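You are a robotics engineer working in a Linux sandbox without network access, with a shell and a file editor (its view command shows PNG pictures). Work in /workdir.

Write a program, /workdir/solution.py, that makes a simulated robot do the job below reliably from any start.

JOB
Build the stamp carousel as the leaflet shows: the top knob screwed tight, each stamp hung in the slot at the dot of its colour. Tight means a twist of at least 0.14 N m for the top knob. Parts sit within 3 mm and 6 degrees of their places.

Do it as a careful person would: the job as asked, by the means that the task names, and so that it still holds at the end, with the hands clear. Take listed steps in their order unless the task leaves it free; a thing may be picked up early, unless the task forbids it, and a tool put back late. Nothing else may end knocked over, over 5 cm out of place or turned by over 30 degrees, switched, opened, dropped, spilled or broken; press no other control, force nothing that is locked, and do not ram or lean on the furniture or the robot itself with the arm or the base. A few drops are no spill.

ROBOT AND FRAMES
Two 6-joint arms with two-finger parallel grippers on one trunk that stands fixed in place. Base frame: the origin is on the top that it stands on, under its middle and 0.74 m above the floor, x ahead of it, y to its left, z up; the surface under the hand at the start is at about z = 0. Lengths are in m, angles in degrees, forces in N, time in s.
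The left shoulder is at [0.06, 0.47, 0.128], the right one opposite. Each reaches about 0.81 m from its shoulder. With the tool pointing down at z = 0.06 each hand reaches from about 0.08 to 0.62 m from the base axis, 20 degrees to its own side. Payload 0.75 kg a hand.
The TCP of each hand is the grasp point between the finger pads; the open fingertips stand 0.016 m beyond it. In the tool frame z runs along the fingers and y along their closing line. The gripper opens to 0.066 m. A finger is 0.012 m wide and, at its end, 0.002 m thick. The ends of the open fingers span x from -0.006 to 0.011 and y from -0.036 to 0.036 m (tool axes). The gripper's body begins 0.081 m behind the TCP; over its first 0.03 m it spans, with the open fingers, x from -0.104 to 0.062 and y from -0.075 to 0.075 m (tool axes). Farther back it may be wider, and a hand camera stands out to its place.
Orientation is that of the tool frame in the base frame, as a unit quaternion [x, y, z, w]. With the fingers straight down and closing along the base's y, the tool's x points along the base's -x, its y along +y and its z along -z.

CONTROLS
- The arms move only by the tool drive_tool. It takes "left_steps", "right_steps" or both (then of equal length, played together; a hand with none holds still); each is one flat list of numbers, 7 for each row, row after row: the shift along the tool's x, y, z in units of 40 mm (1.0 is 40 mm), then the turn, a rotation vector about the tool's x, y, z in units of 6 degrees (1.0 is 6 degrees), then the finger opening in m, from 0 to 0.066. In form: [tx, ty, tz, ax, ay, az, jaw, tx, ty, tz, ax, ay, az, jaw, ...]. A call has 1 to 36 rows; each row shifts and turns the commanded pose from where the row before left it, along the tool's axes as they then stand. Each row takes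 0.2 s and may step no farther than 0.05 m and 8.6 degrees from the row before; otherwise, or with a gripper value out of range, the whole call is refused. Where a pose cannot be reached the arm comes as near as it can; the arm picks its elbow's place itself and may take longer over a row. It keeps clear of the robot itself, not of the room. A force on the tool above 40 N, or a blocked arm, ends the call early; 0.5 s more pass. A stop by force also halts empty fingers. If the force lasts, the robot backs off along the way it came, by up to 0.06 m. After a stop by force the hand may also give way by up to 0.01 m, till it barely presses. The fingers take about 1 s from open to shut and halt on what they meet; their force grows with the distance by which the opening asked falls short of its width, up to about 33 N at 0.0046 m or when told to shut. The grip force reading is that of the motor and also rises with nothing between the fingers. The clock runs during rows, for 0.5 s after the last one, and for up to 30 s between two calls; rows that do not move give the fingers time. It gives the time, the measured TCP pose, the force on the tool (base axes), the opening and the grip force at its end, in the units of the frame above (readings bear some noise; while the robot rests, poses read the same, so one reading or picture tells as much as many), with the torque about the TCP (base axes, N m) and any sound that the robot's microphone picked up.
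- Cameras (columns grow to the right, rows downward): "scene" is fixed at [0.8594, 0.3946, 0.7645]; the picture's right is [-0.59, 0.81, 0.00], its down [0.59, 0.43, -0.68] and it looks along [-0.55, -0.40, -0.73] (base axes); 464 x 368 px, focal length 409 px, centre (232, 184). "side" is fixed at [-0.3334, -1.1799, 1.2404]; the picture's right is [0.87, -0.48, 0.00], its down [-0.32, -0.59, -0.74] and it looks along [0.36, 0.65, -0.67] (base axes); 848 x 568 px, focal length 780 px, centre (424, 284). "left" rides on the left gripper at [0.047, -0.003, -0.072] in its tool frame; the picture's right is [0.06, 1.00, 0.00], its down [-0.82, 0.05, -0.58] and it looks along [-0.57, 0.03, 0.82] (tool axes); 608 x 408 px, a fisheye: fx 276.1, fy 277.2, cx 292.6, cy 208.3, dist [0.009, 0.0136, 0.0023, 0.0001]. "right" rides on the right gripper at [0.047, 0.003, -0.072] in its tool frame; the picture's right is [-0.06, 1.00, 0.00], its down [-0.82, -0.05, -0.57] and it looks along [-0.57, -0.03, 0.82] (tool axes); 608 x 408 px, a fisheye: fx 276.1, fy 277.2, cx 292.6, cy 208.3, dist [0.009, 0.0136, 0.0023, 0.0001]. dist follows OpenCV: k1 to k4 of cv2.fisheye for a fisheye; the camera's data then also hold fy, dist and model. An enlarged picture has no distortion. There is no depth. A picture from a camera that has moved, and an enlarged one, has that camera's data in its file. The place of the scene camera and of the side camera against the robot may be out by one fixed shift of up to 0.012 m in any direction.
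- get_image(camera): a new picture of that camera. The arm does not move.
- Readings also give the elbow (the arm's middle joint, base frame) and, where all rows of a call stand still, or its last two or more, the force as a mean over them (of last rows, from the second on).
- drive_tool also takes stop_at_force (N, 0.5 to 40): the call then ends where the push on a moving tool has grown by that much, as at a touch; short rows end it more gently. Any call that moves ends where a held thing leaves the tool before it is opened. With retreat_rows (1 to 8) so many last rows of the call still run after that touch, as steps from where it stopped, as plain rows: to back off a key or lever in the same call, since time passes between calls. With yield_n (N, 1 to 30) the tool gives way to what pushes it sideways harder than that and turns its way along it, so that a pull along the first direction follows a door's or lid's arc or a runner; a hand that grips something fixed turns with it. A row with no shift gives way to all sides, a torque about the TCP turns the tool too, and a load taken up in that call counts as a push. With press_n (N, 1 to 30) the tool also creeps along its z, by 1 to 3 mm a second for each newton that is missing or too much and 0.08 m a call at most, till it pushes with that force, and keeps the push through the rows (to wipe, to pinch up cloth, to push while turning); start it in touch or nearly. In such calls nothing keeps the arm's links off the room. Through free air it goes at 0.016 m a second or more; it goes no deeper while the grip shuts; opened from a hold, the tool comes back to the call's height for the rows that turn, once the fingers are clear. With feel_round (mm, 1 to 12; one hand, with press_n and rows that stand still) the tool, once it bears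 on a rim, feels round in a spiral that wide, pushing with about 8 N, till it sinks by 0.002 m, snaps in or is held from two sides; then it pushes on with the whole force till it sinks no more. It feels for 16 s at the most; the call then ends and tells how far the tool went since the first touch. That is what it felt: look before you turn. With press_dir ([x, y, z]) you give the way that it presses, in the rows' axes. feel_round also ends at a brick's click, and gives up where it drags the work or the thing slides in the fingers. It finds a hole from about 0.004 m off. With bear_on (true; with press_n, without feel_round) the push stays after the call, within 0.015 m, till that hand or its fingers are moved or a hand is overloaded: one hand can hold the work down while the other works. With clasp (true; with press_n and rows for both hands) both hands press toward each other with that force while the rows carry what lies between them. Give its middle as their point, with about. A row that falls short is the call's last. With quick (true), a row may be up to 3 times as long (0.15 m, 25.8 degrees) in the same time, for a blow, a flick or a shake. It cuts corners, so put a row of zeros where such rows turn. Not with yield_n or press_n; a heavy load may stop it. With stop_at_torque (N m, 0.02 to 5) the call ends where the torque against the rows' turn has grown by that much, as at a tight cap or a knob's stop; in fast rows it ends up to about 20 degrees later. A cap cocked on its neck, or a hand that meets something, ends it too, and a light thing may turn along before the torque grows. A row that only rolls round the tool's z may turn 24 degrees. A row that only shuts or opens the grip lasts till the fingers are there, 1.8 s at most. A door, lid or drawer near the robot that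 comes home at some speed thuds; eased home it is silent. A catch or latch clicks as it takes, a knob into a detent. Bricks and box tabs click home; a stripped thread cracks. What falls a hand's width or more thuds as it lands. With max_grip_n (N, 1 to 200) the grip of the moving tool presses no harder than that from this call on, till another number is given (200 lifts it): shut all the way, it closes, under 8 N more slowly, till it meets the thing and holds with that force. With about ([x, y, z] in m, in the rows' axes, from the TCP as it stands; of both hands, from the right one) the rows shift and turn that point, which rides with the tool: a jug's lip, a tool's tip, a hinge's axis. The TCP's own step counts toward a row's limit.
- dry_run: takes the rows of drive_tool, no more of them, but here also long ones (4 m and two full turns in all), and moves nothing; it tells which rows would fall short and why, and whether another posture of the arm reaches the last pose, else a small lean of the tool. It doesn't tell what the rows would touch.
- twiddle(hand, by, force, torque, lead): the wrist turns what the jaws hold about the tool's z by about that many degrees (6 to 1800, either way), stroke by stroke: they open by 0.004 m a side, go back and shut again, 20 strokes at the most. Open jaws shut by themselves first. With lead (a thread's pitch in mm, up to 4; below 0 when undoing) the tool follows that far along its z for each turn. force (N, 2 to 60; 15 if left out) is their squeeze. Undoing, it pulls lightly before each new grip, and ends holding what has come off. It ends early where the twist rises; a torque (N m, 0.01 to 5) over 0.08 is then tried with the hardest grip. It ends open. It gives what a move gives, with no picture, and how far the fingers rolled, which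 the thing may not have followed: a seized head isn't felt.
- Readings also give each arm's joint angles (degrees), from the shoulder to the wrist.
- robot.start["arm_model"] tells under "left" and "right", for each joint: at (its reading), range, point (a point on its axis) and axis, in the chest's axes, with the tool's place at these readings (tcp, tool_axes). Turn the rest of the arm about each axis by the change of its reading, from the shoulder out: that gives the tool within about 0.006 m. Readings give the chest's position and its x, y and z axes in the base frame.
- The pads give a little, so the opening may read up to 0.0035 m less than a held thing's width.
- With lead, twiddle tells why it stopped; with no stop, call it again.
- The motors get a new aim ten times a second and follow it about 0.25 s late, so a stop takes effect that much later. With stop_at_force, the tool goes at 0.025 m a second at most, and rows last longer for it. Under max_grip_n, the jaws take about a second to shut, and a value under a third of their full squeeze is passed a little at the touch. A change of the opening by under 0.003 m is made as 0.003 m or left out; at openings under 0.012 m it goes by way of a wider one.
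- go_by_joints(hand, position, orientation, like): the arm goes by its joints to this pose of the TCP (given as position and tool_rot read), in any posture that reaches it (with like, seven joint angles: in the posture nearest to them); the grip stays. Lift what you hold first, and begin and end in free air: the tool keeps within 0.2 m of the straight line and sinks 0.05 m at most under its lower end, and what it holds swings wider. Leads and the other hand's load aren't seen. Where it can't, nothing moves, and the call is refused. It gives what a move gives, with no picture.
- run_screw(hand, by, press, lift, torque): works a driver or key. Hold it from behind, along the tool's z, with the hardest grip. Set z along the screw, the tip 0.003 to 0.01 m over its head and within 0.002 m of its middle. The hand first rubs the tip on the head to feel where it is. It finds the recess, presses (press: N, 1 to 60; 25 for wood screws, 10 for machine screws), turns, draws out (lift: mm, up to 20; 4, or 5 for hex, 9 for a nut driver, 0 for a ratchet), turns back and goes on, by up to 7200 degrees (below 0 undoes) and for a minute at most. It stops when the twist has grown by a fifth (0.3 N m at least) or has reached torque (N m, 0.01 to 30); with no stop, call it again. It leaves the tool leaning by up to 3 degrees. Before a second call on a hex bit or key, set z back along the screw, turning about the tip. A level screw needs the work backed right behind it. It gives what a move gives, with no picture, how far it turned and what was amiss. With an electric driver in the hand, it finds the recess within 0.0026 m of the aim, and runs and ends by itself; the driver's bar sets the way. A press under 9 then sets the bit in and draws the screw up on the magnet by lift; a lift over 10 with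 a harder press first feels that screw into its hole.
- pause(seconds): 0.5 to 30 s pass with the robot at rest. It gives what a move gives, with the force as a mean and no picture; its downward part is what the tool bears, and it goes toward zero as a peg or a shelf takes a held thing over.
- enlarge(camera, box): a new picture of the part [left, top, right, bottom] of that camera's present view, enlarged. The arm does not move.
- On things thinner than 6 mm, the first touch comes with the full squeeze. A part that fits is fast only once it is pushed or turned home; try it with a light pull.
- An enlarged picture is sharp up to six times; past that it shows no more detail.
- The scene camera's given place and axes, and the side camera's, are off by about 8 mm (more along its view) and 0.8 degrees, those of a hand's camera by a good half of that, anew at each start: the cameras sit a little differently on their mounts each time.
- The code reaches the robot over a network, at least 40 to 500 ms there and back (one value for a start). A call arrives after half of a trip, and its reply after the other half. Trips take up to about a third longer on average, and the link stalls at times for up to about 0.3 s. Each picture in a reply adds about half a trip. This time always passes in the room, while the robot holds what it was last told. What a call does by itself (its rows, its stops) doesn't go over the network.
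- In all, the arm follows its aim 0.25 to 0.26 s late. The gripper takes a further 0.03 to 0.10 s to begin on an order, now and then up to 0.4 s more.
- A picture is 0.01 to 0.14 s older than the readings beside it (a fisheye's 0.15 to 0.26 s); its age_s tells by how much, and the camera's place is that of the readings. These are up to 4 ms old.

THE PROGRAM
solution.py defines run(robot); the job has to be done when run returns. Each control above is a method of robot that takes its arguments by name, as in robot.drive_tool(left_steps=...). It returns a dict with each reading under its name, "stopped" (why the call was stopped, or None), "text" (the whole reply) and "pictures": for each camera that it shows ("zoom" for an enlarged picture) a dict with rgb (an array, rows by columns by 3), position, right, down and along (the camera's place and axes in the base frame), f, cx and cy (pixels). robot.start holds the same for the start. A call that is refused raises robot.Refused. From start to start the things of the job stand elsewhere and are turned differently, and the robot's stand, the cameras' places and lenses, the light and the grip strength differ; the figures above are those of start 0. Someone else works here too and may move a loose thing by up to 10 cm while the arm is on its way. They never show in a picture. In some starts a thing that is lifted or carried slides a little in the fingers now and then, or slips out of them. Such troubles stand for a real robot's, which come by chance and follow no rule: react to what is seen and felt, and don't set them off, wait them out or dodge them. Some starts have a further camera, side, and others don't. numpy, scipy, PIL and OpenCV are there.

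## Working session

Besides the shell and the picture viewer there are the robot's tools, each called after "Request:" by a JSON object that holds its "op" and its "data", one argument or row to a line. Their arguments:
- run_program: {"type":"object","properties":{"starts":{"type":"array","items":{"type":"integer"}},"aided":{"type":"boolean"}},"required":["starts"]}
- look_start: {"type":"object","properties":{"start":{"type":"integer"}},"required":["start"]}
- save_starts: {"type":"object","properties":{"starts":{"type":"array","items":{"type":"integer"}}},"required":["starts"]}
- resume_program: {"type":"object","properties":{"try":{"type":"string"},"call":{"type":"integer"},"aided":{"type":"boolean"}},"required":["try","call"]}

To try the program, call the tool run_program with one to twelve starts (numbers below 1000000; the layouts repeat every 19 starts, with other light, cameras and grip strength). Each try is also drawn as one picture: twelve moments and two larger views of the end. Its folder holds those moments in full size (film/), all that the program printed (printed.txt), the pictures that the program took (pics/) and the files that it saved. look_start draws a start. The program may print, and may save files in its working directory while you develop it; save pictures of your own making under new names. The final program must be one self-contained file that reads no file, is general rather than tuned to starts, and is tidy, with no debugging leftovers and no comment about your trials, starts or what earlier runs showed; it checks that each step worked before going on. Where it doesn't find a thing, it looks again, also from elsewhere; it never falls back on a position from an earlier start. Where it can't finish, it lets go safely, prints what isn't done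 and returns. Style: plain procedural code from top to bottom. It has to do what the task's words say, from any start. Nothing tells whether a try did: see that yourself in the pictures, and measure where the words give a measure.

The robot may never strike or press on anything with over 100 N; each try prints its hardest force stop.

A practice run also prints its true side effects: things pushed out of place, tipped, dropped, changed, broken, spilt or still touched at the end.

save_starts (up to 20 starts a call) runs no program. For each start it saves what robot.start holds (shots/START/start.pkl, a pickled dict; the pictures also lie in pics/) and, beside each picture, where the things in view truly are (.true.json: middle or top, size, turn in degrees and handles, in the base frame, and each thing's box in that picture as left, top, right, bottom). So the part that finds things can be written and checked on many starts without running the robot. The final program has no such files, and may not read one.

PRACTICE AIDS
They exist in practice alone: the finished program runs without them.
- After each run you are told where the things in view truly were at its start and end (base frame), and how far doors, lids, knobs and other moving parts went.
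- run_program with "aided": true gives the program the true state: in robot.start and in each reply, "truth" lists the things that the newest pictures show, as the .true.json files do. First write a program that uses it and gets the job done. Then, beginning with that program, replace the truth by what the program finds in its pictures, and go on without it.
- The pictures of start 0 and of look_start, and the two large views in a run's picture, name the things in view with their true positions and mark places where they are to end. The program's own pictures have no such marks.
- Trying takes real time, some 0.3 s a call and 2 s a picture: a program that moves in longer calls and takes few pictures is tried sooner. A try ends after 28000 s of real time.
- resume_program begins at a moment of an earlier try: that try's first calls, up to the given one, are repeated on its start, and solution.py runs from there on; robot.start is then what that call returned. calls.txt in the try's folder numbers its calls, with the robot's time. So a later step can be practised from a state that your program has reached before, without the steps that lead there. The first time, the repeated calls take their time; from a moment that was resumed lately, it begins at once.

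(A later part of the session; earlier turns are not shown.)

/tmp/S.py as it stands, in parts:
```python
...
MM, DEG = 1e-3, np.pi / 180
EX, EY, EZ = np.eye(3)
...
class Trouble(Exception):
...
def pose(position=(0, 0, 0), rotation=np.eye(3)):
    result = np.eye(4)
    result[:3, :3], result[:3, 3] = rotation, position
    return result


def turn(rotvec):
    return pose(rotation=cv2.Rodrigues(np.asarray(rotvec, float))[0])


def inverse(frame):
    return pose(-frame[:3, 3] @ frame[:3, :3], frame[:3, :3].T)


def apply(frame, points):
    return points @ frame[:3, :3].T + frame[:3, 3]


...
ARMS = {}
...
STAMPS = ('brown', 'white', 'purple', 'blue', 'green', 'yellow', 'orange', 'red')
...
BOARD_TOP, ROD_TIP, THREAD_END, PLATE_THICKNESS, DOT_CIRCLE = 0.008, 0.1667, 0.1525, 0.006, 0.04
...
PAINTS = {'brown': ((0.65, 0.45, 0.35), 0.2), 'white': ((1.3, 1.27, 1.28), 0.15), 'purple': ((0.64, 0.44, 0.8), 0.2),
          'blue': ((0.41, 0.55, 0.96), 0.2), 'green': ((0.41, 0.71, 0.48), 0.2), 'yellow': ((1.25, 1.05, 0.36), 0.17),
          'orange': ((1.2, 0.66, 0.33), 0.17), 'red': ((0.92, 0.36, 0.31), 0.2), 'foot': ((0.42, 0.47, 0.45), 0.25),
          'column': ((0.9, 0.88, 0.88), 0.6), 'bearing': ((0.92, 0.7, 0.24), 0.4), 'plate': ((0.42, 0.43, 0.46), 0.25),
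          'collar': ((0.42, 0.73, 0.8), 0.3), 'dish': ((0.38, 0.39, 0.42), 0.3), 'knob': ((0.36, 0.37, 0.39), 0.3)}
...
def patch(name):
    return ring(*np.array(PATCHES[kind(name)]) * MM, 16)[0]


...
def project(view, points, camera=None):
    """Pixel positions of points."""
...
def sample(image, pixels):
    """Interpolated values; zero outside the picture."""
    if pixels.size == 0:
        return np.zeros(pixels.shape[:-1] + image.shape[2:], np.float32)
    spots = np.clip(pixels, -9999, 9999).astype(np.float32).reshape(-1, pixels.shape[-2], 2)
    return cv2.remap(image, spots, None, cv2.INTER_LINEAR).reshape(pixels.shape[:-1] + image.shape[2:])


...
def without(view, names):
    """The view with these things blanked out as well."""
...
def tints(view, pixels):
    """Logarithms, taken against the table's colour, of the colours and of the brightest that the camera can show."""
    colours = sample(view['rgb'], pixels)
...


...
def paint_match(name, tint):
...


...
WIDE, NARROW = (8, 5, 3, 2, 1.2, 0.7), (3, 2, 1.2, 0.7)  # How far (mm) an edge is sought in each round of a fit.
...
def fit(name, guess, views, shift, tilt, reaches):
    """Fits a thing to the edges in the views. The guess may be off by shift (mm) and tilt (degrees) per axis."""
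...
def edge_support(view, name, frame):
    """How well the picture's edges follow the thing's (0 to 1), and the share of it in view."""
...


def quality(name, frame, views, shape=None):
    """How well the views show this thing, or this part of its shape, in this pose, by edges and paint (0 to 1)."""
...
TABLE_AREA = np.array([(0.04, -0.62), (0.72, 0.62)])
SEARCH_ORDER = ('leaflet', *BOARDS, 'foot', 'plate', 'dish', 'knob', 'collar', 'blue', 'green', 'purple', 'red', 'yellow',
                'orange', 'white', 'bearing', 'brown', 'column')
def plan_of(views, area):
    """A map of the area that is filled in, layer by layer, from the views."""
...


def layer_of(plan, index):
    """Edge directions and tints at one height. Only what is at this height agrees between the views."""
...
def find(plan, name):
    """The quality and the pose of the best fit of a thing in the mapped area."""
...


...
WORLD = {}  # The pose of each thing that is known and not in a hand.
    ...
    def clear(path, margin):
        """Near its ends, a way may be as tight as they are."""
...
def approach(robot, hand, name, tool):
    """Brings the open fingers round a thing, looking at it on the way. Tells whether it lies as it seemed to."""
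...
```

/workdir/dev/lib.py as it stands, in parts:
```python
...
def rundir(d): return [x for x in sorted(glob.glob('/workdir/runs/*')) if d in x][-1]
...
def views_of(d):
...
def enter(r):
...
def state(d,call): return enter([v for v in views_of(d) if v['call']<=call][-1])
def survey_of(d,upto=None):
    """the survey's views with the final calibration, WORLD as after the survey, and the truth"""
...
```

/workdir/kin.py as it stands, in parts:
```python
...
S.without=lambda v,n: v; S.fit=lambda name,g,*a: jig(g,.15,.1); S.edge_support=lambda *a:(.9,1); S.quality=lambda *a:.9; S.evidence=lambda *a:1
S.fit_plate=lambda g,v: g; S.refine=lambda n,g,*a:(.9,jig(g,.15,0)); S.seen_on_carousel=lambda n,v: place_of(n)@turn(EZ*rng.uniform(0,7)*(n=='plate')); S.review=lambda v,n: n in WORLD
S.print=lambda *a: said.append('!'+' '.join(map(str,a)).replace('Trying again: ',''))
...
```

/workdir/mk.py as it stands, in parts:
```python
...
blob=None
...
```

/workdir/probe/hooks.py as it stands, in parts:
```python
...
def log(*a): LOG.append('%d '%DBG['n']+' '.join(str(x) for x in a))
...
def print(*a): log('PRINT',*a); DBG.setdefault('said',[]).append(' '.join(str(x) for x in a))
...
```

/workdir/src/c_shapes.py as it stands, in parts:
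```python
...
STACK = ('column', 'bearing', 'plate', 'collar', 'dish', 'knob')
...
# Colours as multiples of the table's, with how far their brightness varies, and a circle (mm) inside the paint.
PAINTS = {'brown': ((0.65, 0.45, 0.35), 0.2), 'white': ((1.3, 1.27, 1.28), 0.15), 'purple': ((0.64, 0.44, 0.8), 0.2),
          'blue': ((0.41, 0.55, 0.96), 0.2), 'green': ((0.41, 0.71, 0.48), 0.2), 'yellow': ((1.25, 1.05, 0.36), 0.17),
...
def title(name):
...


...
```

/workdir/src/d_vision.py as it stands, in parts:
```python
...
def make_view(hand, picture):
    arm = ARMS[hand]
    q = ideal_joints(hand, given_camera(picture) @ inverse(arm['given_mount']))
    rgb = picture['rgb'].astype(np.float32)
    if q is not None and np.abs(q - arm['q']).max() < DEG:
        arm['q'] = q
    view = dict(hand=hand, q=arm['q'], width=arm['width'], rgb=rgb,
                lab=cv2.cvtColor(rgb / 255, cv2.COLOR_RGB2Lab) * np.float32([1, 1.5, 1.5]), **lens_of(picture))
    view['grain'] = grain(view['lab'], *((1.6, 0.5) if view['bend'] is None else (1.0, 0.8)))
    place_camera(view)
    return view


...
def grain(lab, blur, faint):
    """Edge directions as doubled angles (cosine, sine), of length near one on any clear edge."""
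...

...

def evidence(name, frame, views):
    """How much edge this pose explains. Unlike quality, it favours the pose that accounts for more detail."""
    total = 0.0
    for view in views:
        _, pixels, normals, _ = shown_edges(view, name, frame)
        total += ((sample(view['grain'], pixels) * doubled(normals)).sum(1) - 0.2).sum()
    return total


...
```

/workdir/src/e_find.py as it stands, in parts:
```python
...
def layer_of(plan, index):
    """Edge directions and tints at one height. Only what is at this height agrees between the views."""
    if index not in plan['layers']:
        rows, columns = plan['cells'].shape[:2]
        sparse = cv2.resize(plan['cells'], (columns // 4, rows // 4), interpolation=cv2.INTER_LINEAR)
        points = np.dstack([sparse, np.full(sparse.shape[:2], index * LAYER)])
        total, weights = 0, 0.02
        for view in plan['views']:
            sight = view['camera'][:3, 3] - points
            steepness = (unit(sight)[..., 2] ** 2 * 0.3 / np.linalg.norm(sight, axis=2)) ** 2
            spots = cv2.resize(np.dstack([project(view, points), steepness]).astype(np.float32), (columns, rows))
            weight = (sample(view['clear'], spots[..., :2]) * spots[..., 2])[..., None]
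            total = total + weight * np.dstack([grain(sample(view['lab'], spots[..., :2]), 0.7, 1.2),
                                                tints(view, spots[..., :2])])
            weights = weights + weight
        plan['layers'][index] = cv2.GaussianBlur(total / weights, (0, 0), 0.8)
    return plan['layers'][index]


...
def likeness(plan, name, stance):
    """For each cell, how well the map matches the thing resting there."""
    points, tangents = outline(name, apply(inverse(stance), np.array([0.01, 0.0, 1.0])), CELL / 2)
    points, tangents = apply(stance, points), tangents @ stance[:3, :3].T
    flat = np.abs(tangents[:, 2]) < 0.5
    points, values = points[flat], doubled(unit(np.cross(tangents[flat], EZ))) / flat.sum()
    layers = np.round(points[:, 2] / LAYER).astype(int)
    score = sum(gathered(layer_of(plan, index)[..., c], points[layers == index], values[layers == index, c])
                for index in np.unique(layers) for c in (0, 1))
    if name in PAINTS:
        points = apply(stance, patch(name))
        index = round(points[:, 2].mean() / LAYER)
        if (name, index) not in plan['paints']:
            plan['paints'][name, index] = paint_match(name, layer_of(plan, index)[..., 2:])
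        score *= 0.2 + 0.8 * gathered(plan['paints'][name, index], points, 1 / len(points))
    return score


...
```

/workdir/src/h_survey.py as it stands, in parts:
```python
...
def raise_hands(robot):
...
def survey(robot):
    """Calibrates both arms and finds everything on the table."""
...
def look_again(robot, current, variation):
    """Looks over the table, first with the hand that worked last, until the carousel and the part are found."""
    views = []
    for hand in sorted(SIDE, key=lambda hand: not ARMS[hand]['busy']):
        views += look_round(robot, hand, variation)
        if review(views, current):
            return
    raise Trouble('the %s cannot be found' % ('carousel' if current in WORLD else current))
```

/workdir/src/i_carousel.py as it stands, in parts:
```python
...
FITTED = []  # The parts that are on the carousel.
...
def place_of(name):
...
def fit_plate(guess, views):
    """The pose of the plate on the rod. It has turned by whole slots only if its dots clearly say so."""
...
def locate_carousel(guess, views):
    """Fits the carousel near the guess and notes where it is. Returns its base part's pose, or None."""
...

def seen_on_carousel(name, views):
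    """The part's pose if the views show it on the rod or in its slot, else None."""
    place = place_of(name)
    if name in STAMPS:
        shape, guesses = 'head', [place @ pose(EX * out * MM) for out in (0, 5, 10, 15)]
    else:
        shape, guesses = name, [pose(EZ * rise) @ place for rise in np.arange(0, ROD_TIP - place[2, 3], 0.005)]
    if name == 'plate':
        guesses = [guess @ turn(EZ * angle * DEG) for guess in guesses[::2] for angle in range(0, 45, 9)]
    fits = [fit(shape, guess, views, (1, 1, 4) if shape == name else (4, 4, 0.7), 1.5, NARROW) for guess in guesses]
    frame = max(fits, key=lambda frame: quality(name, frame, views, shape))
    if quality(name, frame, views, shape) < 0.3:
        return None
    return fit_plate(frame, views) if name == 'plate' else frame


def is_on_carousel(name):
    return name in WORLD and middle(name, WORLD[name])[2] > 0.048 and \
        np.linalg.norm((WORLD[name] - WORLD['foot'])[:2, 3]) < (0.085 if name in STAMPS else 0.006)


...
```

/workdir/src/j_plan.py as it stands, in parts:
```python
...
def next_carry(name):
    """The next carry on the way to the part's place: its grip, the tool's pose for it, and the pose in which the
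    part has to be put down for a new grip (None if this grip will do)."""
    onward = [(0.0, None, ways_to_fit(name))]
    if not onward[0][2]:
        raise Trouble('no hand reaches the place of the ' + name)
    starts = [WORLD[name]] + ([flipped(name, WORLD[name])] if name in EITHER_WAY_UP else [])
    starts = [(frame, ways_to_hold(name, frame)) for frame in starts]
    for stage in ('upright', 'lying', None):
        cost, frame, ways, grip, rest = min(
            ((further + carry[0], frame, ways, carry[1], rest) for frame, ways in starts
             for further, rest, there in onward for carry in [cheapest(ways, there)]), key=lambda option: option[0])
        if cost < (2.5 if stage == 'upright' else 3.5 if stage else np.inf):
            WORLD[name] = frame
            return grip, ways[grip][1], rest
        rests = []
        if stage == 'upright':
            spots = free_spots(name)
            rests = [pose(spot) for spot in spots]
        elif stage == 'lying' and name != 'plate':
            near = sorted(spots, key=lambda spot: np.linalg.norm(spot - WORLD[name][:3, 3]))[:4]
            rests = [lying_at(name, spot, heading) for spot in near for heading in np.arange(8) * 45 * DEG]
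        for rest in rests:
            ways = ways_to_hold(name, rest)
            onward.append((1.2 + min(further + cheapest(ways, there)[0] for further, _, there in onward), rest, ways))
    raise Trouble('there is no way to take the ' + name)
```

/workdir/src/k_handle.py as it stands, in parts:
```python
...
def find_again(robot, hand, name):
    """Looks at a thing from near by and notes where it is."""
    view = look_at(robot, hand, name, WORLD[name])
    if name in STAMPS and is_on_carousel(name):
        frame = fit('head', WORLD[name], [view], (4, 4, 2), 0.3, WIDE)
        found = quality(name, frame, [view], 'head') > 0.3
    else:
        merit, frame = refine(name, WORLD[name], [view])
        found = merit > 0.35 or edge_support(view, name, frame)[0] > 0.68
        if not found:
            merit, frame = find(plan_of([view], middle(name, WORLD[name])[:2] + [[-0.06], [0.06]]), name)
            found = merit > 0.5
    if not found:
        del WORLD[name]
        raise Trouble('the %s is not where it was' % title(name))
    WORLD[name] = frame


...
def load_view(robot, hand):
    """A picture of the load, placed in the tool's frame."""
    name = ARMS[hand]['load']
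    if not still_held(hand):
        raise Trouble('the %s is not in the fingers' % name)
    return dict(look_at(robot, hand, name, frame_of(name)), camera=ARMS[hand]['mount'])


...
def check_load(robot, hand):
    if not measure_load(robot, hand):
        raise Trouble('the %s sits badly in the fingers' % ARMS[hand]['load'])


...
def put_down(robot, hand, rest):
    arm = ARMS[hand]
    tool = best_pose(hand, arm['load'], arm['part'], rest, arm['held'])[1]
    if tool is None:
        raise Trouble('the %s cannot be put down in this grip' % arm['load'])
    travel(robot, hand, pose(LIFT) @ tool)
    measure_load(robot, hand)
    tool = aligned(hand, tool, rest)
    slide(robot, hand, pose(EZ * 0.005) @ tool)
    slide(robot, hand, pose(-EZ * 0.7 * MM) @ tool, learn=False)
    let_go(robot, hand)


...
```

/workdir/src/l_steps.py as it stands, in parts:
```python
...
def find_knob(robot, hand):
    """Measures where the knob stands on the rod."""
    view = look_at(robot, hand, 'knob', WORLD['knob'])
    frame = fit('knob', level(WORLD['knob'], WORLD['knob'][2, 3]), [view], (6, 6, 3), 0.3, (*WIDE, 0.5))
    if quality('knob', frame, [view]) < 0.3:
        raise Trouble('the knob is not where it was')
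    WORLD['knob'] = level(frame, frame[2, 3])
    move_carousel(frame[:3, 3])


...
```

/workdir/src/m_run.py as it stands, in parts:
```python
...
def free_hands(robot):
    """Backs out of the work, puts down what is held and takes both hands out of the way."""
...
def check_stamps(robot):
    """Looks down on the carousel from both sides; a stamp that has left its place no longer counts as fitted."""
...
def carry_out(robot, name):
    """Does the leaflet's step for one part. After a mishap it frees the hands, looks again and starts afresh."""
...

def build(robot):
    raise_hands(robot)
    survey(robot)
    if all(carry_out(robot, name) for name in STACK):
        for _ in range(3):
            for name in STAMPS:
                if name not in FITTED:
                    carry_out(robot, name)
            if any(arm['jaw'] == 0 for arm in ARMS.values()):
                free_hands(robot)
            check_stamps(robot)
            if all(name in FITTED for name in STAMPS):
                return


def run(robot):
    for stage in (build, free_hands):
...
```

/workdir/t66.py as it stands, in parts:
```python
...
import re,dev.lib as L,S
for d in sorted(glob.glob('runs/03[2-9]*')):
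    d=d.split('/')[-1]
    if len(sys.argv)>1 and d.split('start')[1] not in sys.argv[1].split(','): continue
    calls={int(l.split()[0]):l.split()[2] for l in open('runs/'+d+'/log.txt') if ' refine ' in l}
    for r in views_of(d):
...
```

View /tmp/a.png

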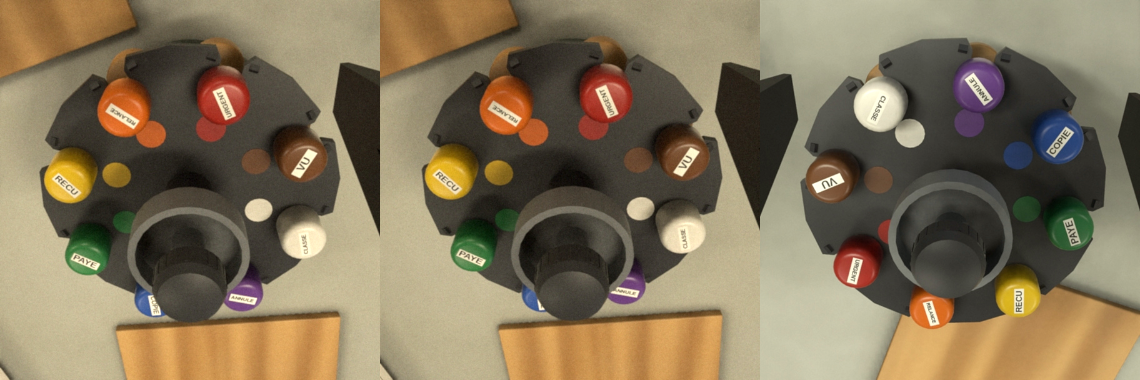

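```bash
cd /workdir && cat > e.py <<'E'
from dev.ed import *
cut('i_carousel.py','def seen_on_carousel','def is_on_carousel','''def seen_on_carousel(name, views):
    """The part's pose if the views show it on the rod or in its slot, else None."""
    place = place_of(name)
    if name in STAMPS:
        shape, shift = 'head', (4, 4, 0.7)
        guesses = [place @ pose((out * MM, aside * MM, 0)) for out in (-2, 0, 3, 6, 10, 15) for aside in (-1, 1)]
    else:
        shape, shift = name, (1, 1, 4)
        guesses = [pose(EZ * rise) @ place for rise in np.arange(0, ROD_TIP - place[2, 3], 0.005)]
    if name == 'plate':
        guesses = [guess @ turn(EZ * angle * DEG) for guess in guesses[::2] for angle in range(0, 45, 9)]
    frame = max((fit(shape, guess, views, shift, 1.5, NARROW) for guess in guesses),
                key=lambda frame: quality(name, frame, views, shape))
    if quality(name, frame, views, shape) < 0.3:
        return None
    return fit_plate(frame, views) if name == 'plate' else frame


''')
E
python e.py; cat > t67.py <<'E'
"""final checks again"""
from dev.lib import *
import collections
for d in sys.argv[1:]:
    L=open(rundir(d)+'/log.txt').read().split('\n')
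    for c,k in collections.Counter(int(l.split()[0]) for l in L if ' noted ' in l).items():
        if k>1:
            v=state(d,c); p=locate_carousel(WORLD['plate'],[v]); v=without(dict(v,camera=WORLD['plate']@inverse(p)@v['camera']),['dish','knob']); out=[]
            for n in STAMPS:
                sh=edge_support(v,'head',place_of(n))[1]; f=seen_on_carousel(n,[v])
                if sh>.95: out.append('%s:'%n[:3]+('None' if f is None else '%.1f s%.2f q%.2f'%(apply(inverse(place_of(n))@f,EZ*.044)[0]/MM,edge_support(v,'head',f)[0],quality(n,f,[v],'head'))))
            print(d[9:],c,*out)
E
python t67.py 033_start{58,59,66,67}
```

```text
58 526 bro:0.7 s0.90 q0.87 whi:2.3 s0.79 q0.78 gre:-0.0 s0.96 q0.85 yel:-1.4 s0.99 q0.98 ora:0.0 s0.93 q0.92 red:-1.7 s0.93 q0.92
58 583 bro:0.6 s0.92 q0.92 whi:-1.7 s0.89 q0.89 pur:-1.0 s0.90 q0.89 blu:-1.0 s0.97 q0.82 gre:-0.0 s0.95 q0.76 red:-1.4 s0.95 q0.88
58 634 bro:0.6 s0.92 q0.91 whi:-1.7 s0.89 q0.89 pur:-1.0 s0.90 q0.89 blu:-1.0 s0.97 q0.83 gre:0.1 s0.94 q0.68 red:-1.3 s0.95 q0.88
59 595 bro:-1.1 s0.89 q0.86 whi:1.3 s0.75 q0.75 gre:1.1 s0.94 q0.86 yel:-0.2 s0.98 q0.74 ora:-1.7 s0.91 q0.75 red:-0.1 s0.95 q0.89
59 635 bro:-1.0 s0.83 q0.74 whi:-1.6 s0.88 q0.87 pur:-1.3 s0.90 q0.80 blu:0.8 s0.94 q0.84 gre:0.8 s0.86 q0.36 red:-0.4 s0.93 q0.79
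59 708 bro:-1.1 s0.88 q0.87 whi:-1.7 s0.83 q0.82 gre:-1.3 s0.94 q0.80 yel:-0.1 s0.98 q0.68 ora:-1.7 s0.91 q0.68 red:-0.1 s0.94 q0.85
66 512 bro:0.4 s0.90 q0.83 whi:1.0 s0.78 q0.78 gre:-0.3 s0.93 q0.90 yel:-0.7 s0.97 q0.62 ora:-0.8 s0.92 q0.90 red:-0.8 s0.92 q0.86
66 572 bro:0.1 s0.91 q0.88 whi:-0.5 s0.90 q0.90 pur:-0.0 s0.91 q0.90 blu:-1.0 s0.96 q0.61 gre:-0.2 s0.92 q0.48 red:-0.8 s0.96 q0.85
66 623 bro:0.1 s0.91 q0.84 whi:-0.4 s0.90 q0.90 pur:0.0 s0.91 q0.89 blu:-1.0 s0.96 q0.58 gre:2.3 s0.55 q0.50 red:-0.7 s0.96 q0.86
67 720 bro:-0.5 s0.79 q0.56 whi:1.2 s0.80 q0.80 gre:3.9 s0.56 q0.43 yel:-0.1 s0.96 q0.36 ora:-1.1 s0.93 q0.72 red:-1.1 s0.94 q0.93
67 825 bro:-0.5 s0.78 q0.47 whi:-1.1 s0.79 q0.79 gre:1.7 s0.51 q0.42 yel:0.7 s0.97 q0.40 ora:-0.2 s0.92 q0.57 red:-1.1 s0.93 q0.91
67 860 bro:-0.6 s0.87 q0.80 whi:-1.4 s0.86 q0.86 pur:-1.4 s0.94 q0.93 blu:-0.5 s0.96 q0.81 gre:-1.1 s0.89 q0.62 red:-1.2 s0.95 q0.49
```

```bash
cd /workdir && cat > t68.py <<'E'
"""colours of stamps in close views"""
from dev.lib import *
import dev.lib as L,collections
C=collections.defaultdict(list)
for d in sorted(glob.glob('runs/03[2-9]*')):
    d=d.split('/')[-1]
    if 'start63' in d: continue
    calls={int(l.split()[0]):l.split()[2] for l in open('runs/'+d+'/log.txt') if ' refine ' in l}
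    for r in views_of(d):
        n=calls.get(r['call'])
        if n in STAMPS and n in r['world'] and r['pic'].get('model')!='fisheye':
            v=enter(r); u=project(v,apply(WORLD[n],patch(n))); t=tints(v,u[sample(v['clear'],u)>.9])
            m={o:np.percentile(paint_match(o,t),60) for o in STAMPS}; o=max((o for o in STAMPS if o!=n),key=m.get)
            C[n].append((np.exp(np.median(t,0)[:3])-.05,m[n],m[o],o))
    L._V.clear()
for n in STAMPS:
    c=np.array([x[0] for x in C[n]]); own=np.array([x[1] for x in C[n]]); oth=np.array([x[2] for x in C[n]])
    print(n,len(c),PAINTS[n][0],np.median(c,0),c.std(0),'own',np.percentile(own,[0,10,50]),'other',np.percentile(oth,[50,100]),'beaten',(oth>own).sum())
E
python t68.py
```

```text
brown 24 (0.65, 0.45, 0.35) [0.53 0.35 0.25] [0.06 0.05 0.04] own [0.73 0.81 0.94] other [0.56 0.73] beaten 0
white 32 (1.3, 1.27, 1.28) [1.01 1.   0.99] [0.22 0.22 0.23] own [0.15 0.41 0.94] other [0.31 0.57] beaten 4
purple 20 (0.64, 0.44, 0.8) [0.53 0.34 0.7 ] [0.07 0.04 0.12] own [0.42 0.84 0.96] other [0.08 0.13] beaten 0
blue 26 (0.41, 0.55, 0.96) [0.27 0.4  0.79] [0.05 0.07 0.14] own [0.33 0.75 0.88] other [0.04 0.39] beaten 0
green 14 (0.41, 0.71, 0.48) [0.26 0.55 0.35] [0.03 0.08 0.05] own [0.58 0.62 0.8 ] other [0.04 0.06] beaten 0
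yellow 18 (1.25, 1.05, 0.36) [1.1  0.93 0.22] [0.14 0.13 0.06] own [0.36 0.66 0.89] other [0.14 0.24] beaten 0
orange 12 (1.2, 0.66, 0.33) [0.99 0.51 0.19] [0.11 0.05 0.02] own [0.48 0.53 0.81] other [0.15 0.26] beaten 0
red 12 (0.92, 0.36, 0.31) [0.76 0.26 0.22] [0.1  0.03 0.03] own [0.73 0.87 0.94] other [0.12 0.26] beaten 0
```

```bash
cd /workdir && cat > e.py <<'E'
from dev.ed import *
sub('i_carousel.py','''                key=lambda frame: quality(name, frame, views, shape))
    if quality(name, frame, views, shape) < 0.3:
''','''                key=lambda frame: quality(shape, frame, views))
    if not recognised(name, frame, views, shape):
''')
sub('d_vision.py','''def evidence(''','''def recognised(name, frame, views, shape=None):
    """Whether the views show the thing in this pose. With very clear edges, shade or gloss may falsify its paint."""
    return quality(name, frame, views, shape) > 0.32 or quality(None, frame, views, shape or name) > 0.68


def evidence(''')
sub('k_handle.py',"found = quality(name, frame, [view], 'head') > 0.3","found = recognised(name, frame, [view], 'head')")
sub('k_handle.py',"found = merit > 0.35 or edge_support(view, name, frame)[0] > 0.68","found = merit > 0.35 or quality(None, frame, [view], name) > 0.68")
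sub('l_steps.py',"if quality('knob', frame, [view]) < 0.3:","if not recognised('knob', frame, [view]):")
cut('c_shapes.py','PAINTS = ','PATCHES','''PAINTS = {'brown': ((0.63, 0.43, 0.33), 0.2), 'white': ((1.25, 1.22, 1.23), 0.17), 'purple': ((0.62, 0.42, 0.79), 0.2),
          'blue': ((0.37, 0.51, 0.93), 0.2), 'green': ((0.36, 0.68, 0.45), 0.2), 'yellow': ((1.22, 1.02, 0.31), 0.17),
          'orange': ((1.17, 0.63, 0.28), 0.17), 'red': ((0.89, 0.33, 0.28), 0.2), 'foot': ((0.42, 0.47, 0.45), 0.25),
          'column': ((0.9, 0.88, 0.88), 0.6), 'bearing': ((0.92, 0.7, 0.24), 0.4), 'plate': ((0.42, 0.43, 0.46), 0.25),
          'collar': ((0.42, 0.73, 0.8), 0.3), 'dish': ((0.38, 0.39, 0.42), 0.3), 'knob': ((0.36, 0.37, 0.39), 0.3)}
''')
sub('h_survey.py',"'carousel' if current in WORLD else current)","'carousel' if current in WORLD else title(current))")
sub('j_plan.py',"place of the ' + name","place of the ' + title(name)")
sub('j_plan.py',"take the ' + name","take the ' + title(name)")
sub('k_handle.py',"fingers' % name)","fingers' % title(name))")
sub('k_handle.py',"fingers' % ARMS[hand]['load'])","fingers' % title(ARMS[hand]['load']))")
sub('k_handle.py',"grip' % arm['load'])","grip' % title(arm['load']))")
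cut('m_run.py','def build','def run','''def build(robot):
    raise_hands(robot)
    survey(robot)
    if not all(carry_out(robot, name) for name in STACK):
        return
    hung = STAMPS
    for _ in range(3):
        hung = [name for name in hung if name in FITTED or carry_out(robot, name)]
        if any(arm['jaw'] == 0 for arm in ARMS.values()):
            free_hands(robot)
        check_stamps(robot)
        if all(name in FITTED for name in hung):
            return


''')
E
python e.py; sed -i 's/S.review=lambda v,n: n in WORLD/S.review=lambda v,n: n in WORLD; S.recognised=lambda *a: True/' kin.py; python t67.py 033_start{66,67} | cut -c1-200; (python kin.py h0 1 > /tmp/k0 2>&1 &); python kin.py h1 1 > /tmp/k1 2>&1; sleep 20; cat /tmp/k0 /tmp/k1
```

```text
66 512 bro:0.4 s0.90 q0.86 whi:1.1 s0.78 q0.77 gre:-0.4 s0.93 q0.86 yel:-0.7 s0.97 q0.75 ora:-0.8 s0.92 q0.92 red:-0.8 s0.92 q0.89
66 572 bro:0.1 s0.91 q0.89 whi:-0.5 s0.90 q0.90 pur:-0.0 s0.91 q0.90 blu:-1.0 s0.96 q0.56 gre:-0.1 s0.92 q0.42 red:-0.8 s0.96 q0.85
66 623 bro:0.1 s0.91 q0.87 whi:-0.4 s0.90 q0.90 pur:0.0 s0.91 q0.90 blu:-1.0 s0.96 q0.51 gre:-0.2 s0.90 q0.47 red:-0.8 s0.96 q0.84
67 720 bro:-0.5 s0.80 q0.60 whi:1.2 s0.80 q0.80 gre:1.5 s0.90 q0.31 yel:-0.2 s0.97 q0.43 ora:-1.1 s0.93 q0.83 red:-1.1 s0.94 q0.92
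67 825 bro:-0.4 s0.79 q0.50 whi:-1.1 s0.79 q0.79 gre:-0.9 s0.90 q0.31 yel:0.7 s0.97 q0.46 ora:-1.0 s0.92 q0.74 red:-1.1 s0.93 q0.91
67 860 bro:-0.6 s0.87 q0.83 whi:-1.4 s0.86 q0.86 pur:-1.4 s0.94 q0.93 blu:-0.5 s0.96 q0.89 gre:-1.1 s0.89 q0.75 red:-1.2 s0.95 q0.58
0 1 t=731 calls=302 cpu=53 [23.5  -4.08] purple:r-70>U50,-37 blue:r107>L50,-34 blue:r55>U48,-50 !The carousel is built.
2 1 t=627 calls=261 cpu=32 [23.23 -4.  ] !The carousel is built.
4 1 t=809 calls=305 cpu=24 [22.49 -3.91] !the brown stamp cannot be found !Not fitted: brown
6 1 t=781 calls=321 cpu=68 [23.61 -3.98] collar:l-55>U44,26 knob:r-138>L44,-51 knob:r42>U44,-50 purple:r-107N>L44,-53 purple:r55>U44,-50 !The carousel is built.
8 1 t=630 calls=264 cpu=40 [23.35 -4.03] yellow:r-70>U45,-37 !The carousel is built.
10 1 t=696 calls=287 cpu=44 [19.86  0.03] knob:r-138>L42,-45 knob:r42>U30,-42 !The carousel is built.
12 1 t=605 calls=256 cpu=25 [26.87 -4.27] !The carousel is built.
14 1 t=644 calls=264 cpu=27 [23.42 -4.56] !The carousel is built.
16 1 t=680 calls=281 cpu=28 [21.94 -2.49] yellow:r-70>U47,-34 !The carousel is built.
18 1 t=651 calls=264 cpu=25 [22.53 -3.95] !The carousel is built.
1 1 t=741 calls=310 cpu=65 [22.41 -2.07] collar:l-55>U50,29 yellow:r125>L43,-40 yellow:r55>U29,-34 !The carousel is built.
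3 1 t=689 calls=286 cpu=59 [23.31 -4.08] purple:r-125>L50,-34 purple:r55>U42,-48 !The carousel is built.
5 1 t=604 calls=256 cpu=30 [22.82 -4.06] !The carousel is built.
7 1 t=673 calls=277 cpu=54 [26.04 -4.26] blue:r-90N>L42,-43 blue:r55>U42,-47 !The carousel is built.
9 1 t=610 calls=259 cpu=27 [23.55 -3.92] !The carousel is built.
11 1 t=692 calls=285 cpu=53 [23.07 -3.86] yellow:r-125>L51,-34 yellow:r55>U42,-47 !The carousel is built.
13 1 t=664 calls=272 cpu=45 [26.4  -4.07] collar:l-55>U48,28 purple:r-70>U42,-50 !The carousel is built.
15 1 t=612 calls=259 cpu=33 [22.47 -3.79] !The carousel is built.
17 1 t=669 calls=277 cpu=38 [23.56 -3.99] yellow:r-55>U42,-50 !The carousel is built.
```

```bash
cd /workdir && N=blue,green,purple,red,yellow,orange,white,bearing,brown; (python t63.py $N 36,37,38,44,50,53,57 > /tmp/o1 2>&1 &); python t63.py $N 58,59,66,67,68,70; sleep 25; cat /tmp/o1; python mk.py p4
```

```text
58  51s
59  52s
66 !!bearin [1 0 4] 14/0 q0.83 49s
67 brown [1 1 0] 0/0 q0.40 52s
68  52s
70  56s
36  48s
37  50s
38  51s
44  48s
50  46s
53  48s
```

Request:
{"op": "run_program", "data": {
  "starts": [76,78,79,80,81,82,83,84,87,89,90,92],
  "aided": true
}}

```text
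start 76: the simulator could not run this start; take another

start 78: the simulator could not run this start; take another

start 79: the simulator could not run this start; take another

start 80: the simulator could not run this start; take another

start 81: the simulator could not run this start; take another

start 82: the simulator could not run this start; take another

start 83: the simulator could not run this start; take another

start 84: the simulator could not run this start; take another

start 87: the simulator could not run this start; take another

start 89: the simulator could not run this start; take another

start 90: the simulator could not run this start; take another

start 92: the simulator could not run this start; take another
```

```bash
cd /workdir; ls runs | tail -14; df -h . | tail -1; free -m | head -2; du -sh runs; python -c "import solution; print('ok')"; ps aux | grep -c python
```

```text
033_start68
033_start70
035_start76
035_start78
035_start79
035_start80
035_start81
035_start82
035_start83
035_start84
035_start87
035_start89
035_start90
035_start92
/dev/vda        252G  3.7G   78G   5% /
               total        used        free      shared  buff/cache   available
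Mem:            3984         315        3724          13         138        3669
2.1G	runs
ok
2
```

```bash
cd /workdir && ls -la runs/035_start76 runs/035_start92; ls -la --time-style=full-iso solution.py; uptime
```

```text
runs/035_start76:
total 124
drwxr-xr-x  4 agent agent   4096 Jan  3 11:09 .
drwxr-xr-x 84 agent agent   4096 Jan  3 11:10 ..
drwxr-xr-x  2 agent agent   4096 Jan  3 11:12 .link
drwxr-xr-x  2 agent agent   4096 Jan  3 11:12 pics
-rw-r--r--  1 agent agent      0 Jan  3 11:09 printed.txt
-rw-r--r--  1 agent agent 107674 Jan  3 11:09 solution.py

runs/035_start92:
total 124
drwxr-xr-x  4 agent agent   4096 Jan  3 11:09 .
drwxr-xr-x 84 agent agent   4096 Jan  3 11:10 ..
drwxr-xr-x  2 agent agent   4096 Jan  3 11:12 .link
drwxr-xr-x  2 agent agent   4096 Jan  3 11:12 pics
-rw-r--r--  1 agent agent      0 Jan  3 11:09 printed.txt
-rw-r--r--  1 agent agent 107674 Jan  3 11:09 solution.py
-rw-r--r-- 1 agent agent 107674 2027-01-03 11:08:36.535486228 +0000 solution.py
 11:45:48 up  5:40,  0 users,  load average: 7.55, 22.18, 21.79
```

```bash
cd /workdir && for d in runs/035*; do echo -n "$(ls $d/pics | grep -c png) "; done; echo; dmesg 2>/dev/null | tail -3; cat > e.py <<'E'
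from dev.lib import *
import resource,dev.lib as L
def mem(t): print(t,resource.getrusage(resource.RUSAGE_SELF).ru_maxrss//1024,'MB','%.0fs'%time.process_time())
mem('import'); vs,T=survey_of('033_start57'); L._V.clear(); mem('views')
plan=plan_of(vs,TABLE_AREA); print(layer_of(plan,0).dtype,layer_of(plan,0).shape,vs[0]['grain'].dtype)
for n in SEARCH_ORDER: find(plan,n); mem(n+' %d %d'%(len(plan['layers']),len(plan['paints'])))
E
python e.py
```

```text
18 18 18 18 18 18 18 18 18 18 18 18 
import 92 MB 1s
views 246 MB 1s
float32 (620, 340, 8) float32
leaflet 4 0 319 MB 9s
parts board 5 0 319 MB 11s
stamp board 5 0 319 MB 13s
foot 7 1 319 MB 15s
plate 8 2 325 MB 18s
dish 9 4 333 MB 22s
knob 9 6 355 MB 26s
collar 9 8 355 MB 27s
blue 12 10 382 MB 36s
green 12 12 386 MB 41s
purple 12 14 389 MB 47s
red 12 16 392 MB 53s
yellow 12 18 395 MB 59s
orange 12 20 399 MB 63s
white 12 22 402 MB 68s
bearing 12 23 402 MB 68s
brown 12 25 407 MB 73s
column 12 27 407 MB 78s
```

```bash
cd /workdir && cp e.py mem.py && cat > e.py <<'E'
from dev.ed import *
sub('d_vision.py',"""    rgb = picture['rgb'].astype(np.float32)
""","""    rgb = np.ascontiguousarray(picture['rgb'], np.uint8)
""")
sub('d_vision.py',"cv2.cvtColor(rgb / 255,","cv2.cvtColor(rgb / np.float32(255),")
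sub('e_find.py',"""        plan['layers'][index] = cv2.GaussianBlur(total / weights, (0, 0), 0.8)
""","""        plan['layers'][index] = cv2.GaussianBlur(total / weights, (0, 0), 0.8).astype(np.float16)
""")
sub('e_find.py',"""        total, weights = 0, 0.02
        for view in plan['views']:""","""        total, weights = np.zeros((rows, columns, 8), np.float32), 0.02
        for view in plan['views']:""")
sub('e_find.py',"""            total = total + weight * np.dstack([grain(sample(view['lab'], spots[..., :2]), 0.7, 1.2),
                                                tints(view, spots[..., :2])])
""","""            total[..., :2] += weight * grain(sample(view['lab'], spots[..., :2]), 0.7, 1.2)
            total[..., 2:] += weight * tints(view, spots[..., :2])
""")
sub('e_find.py',"""            plan['paints'][name, index] = paint_match(name, layer_of(plan, index)[..., 2:])
""","""            plan['paints'] = {(name, index): paint_match(name, layer_of(plan, index)[..., 2:])}
""")
E
python e.py; python mem.py | tail -22 | awk 'NR<5||NR>19'; rm -rf runs/035*/pics; python mk.py p4
```

```text
import 92 MB 1s
views 219 MB 1s
float16 (620, 340, 8) float32
leaflet 4 0 280 MB 10s
brown 12 1 301 MB 70s
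column 12 1 301 MB 74s
```

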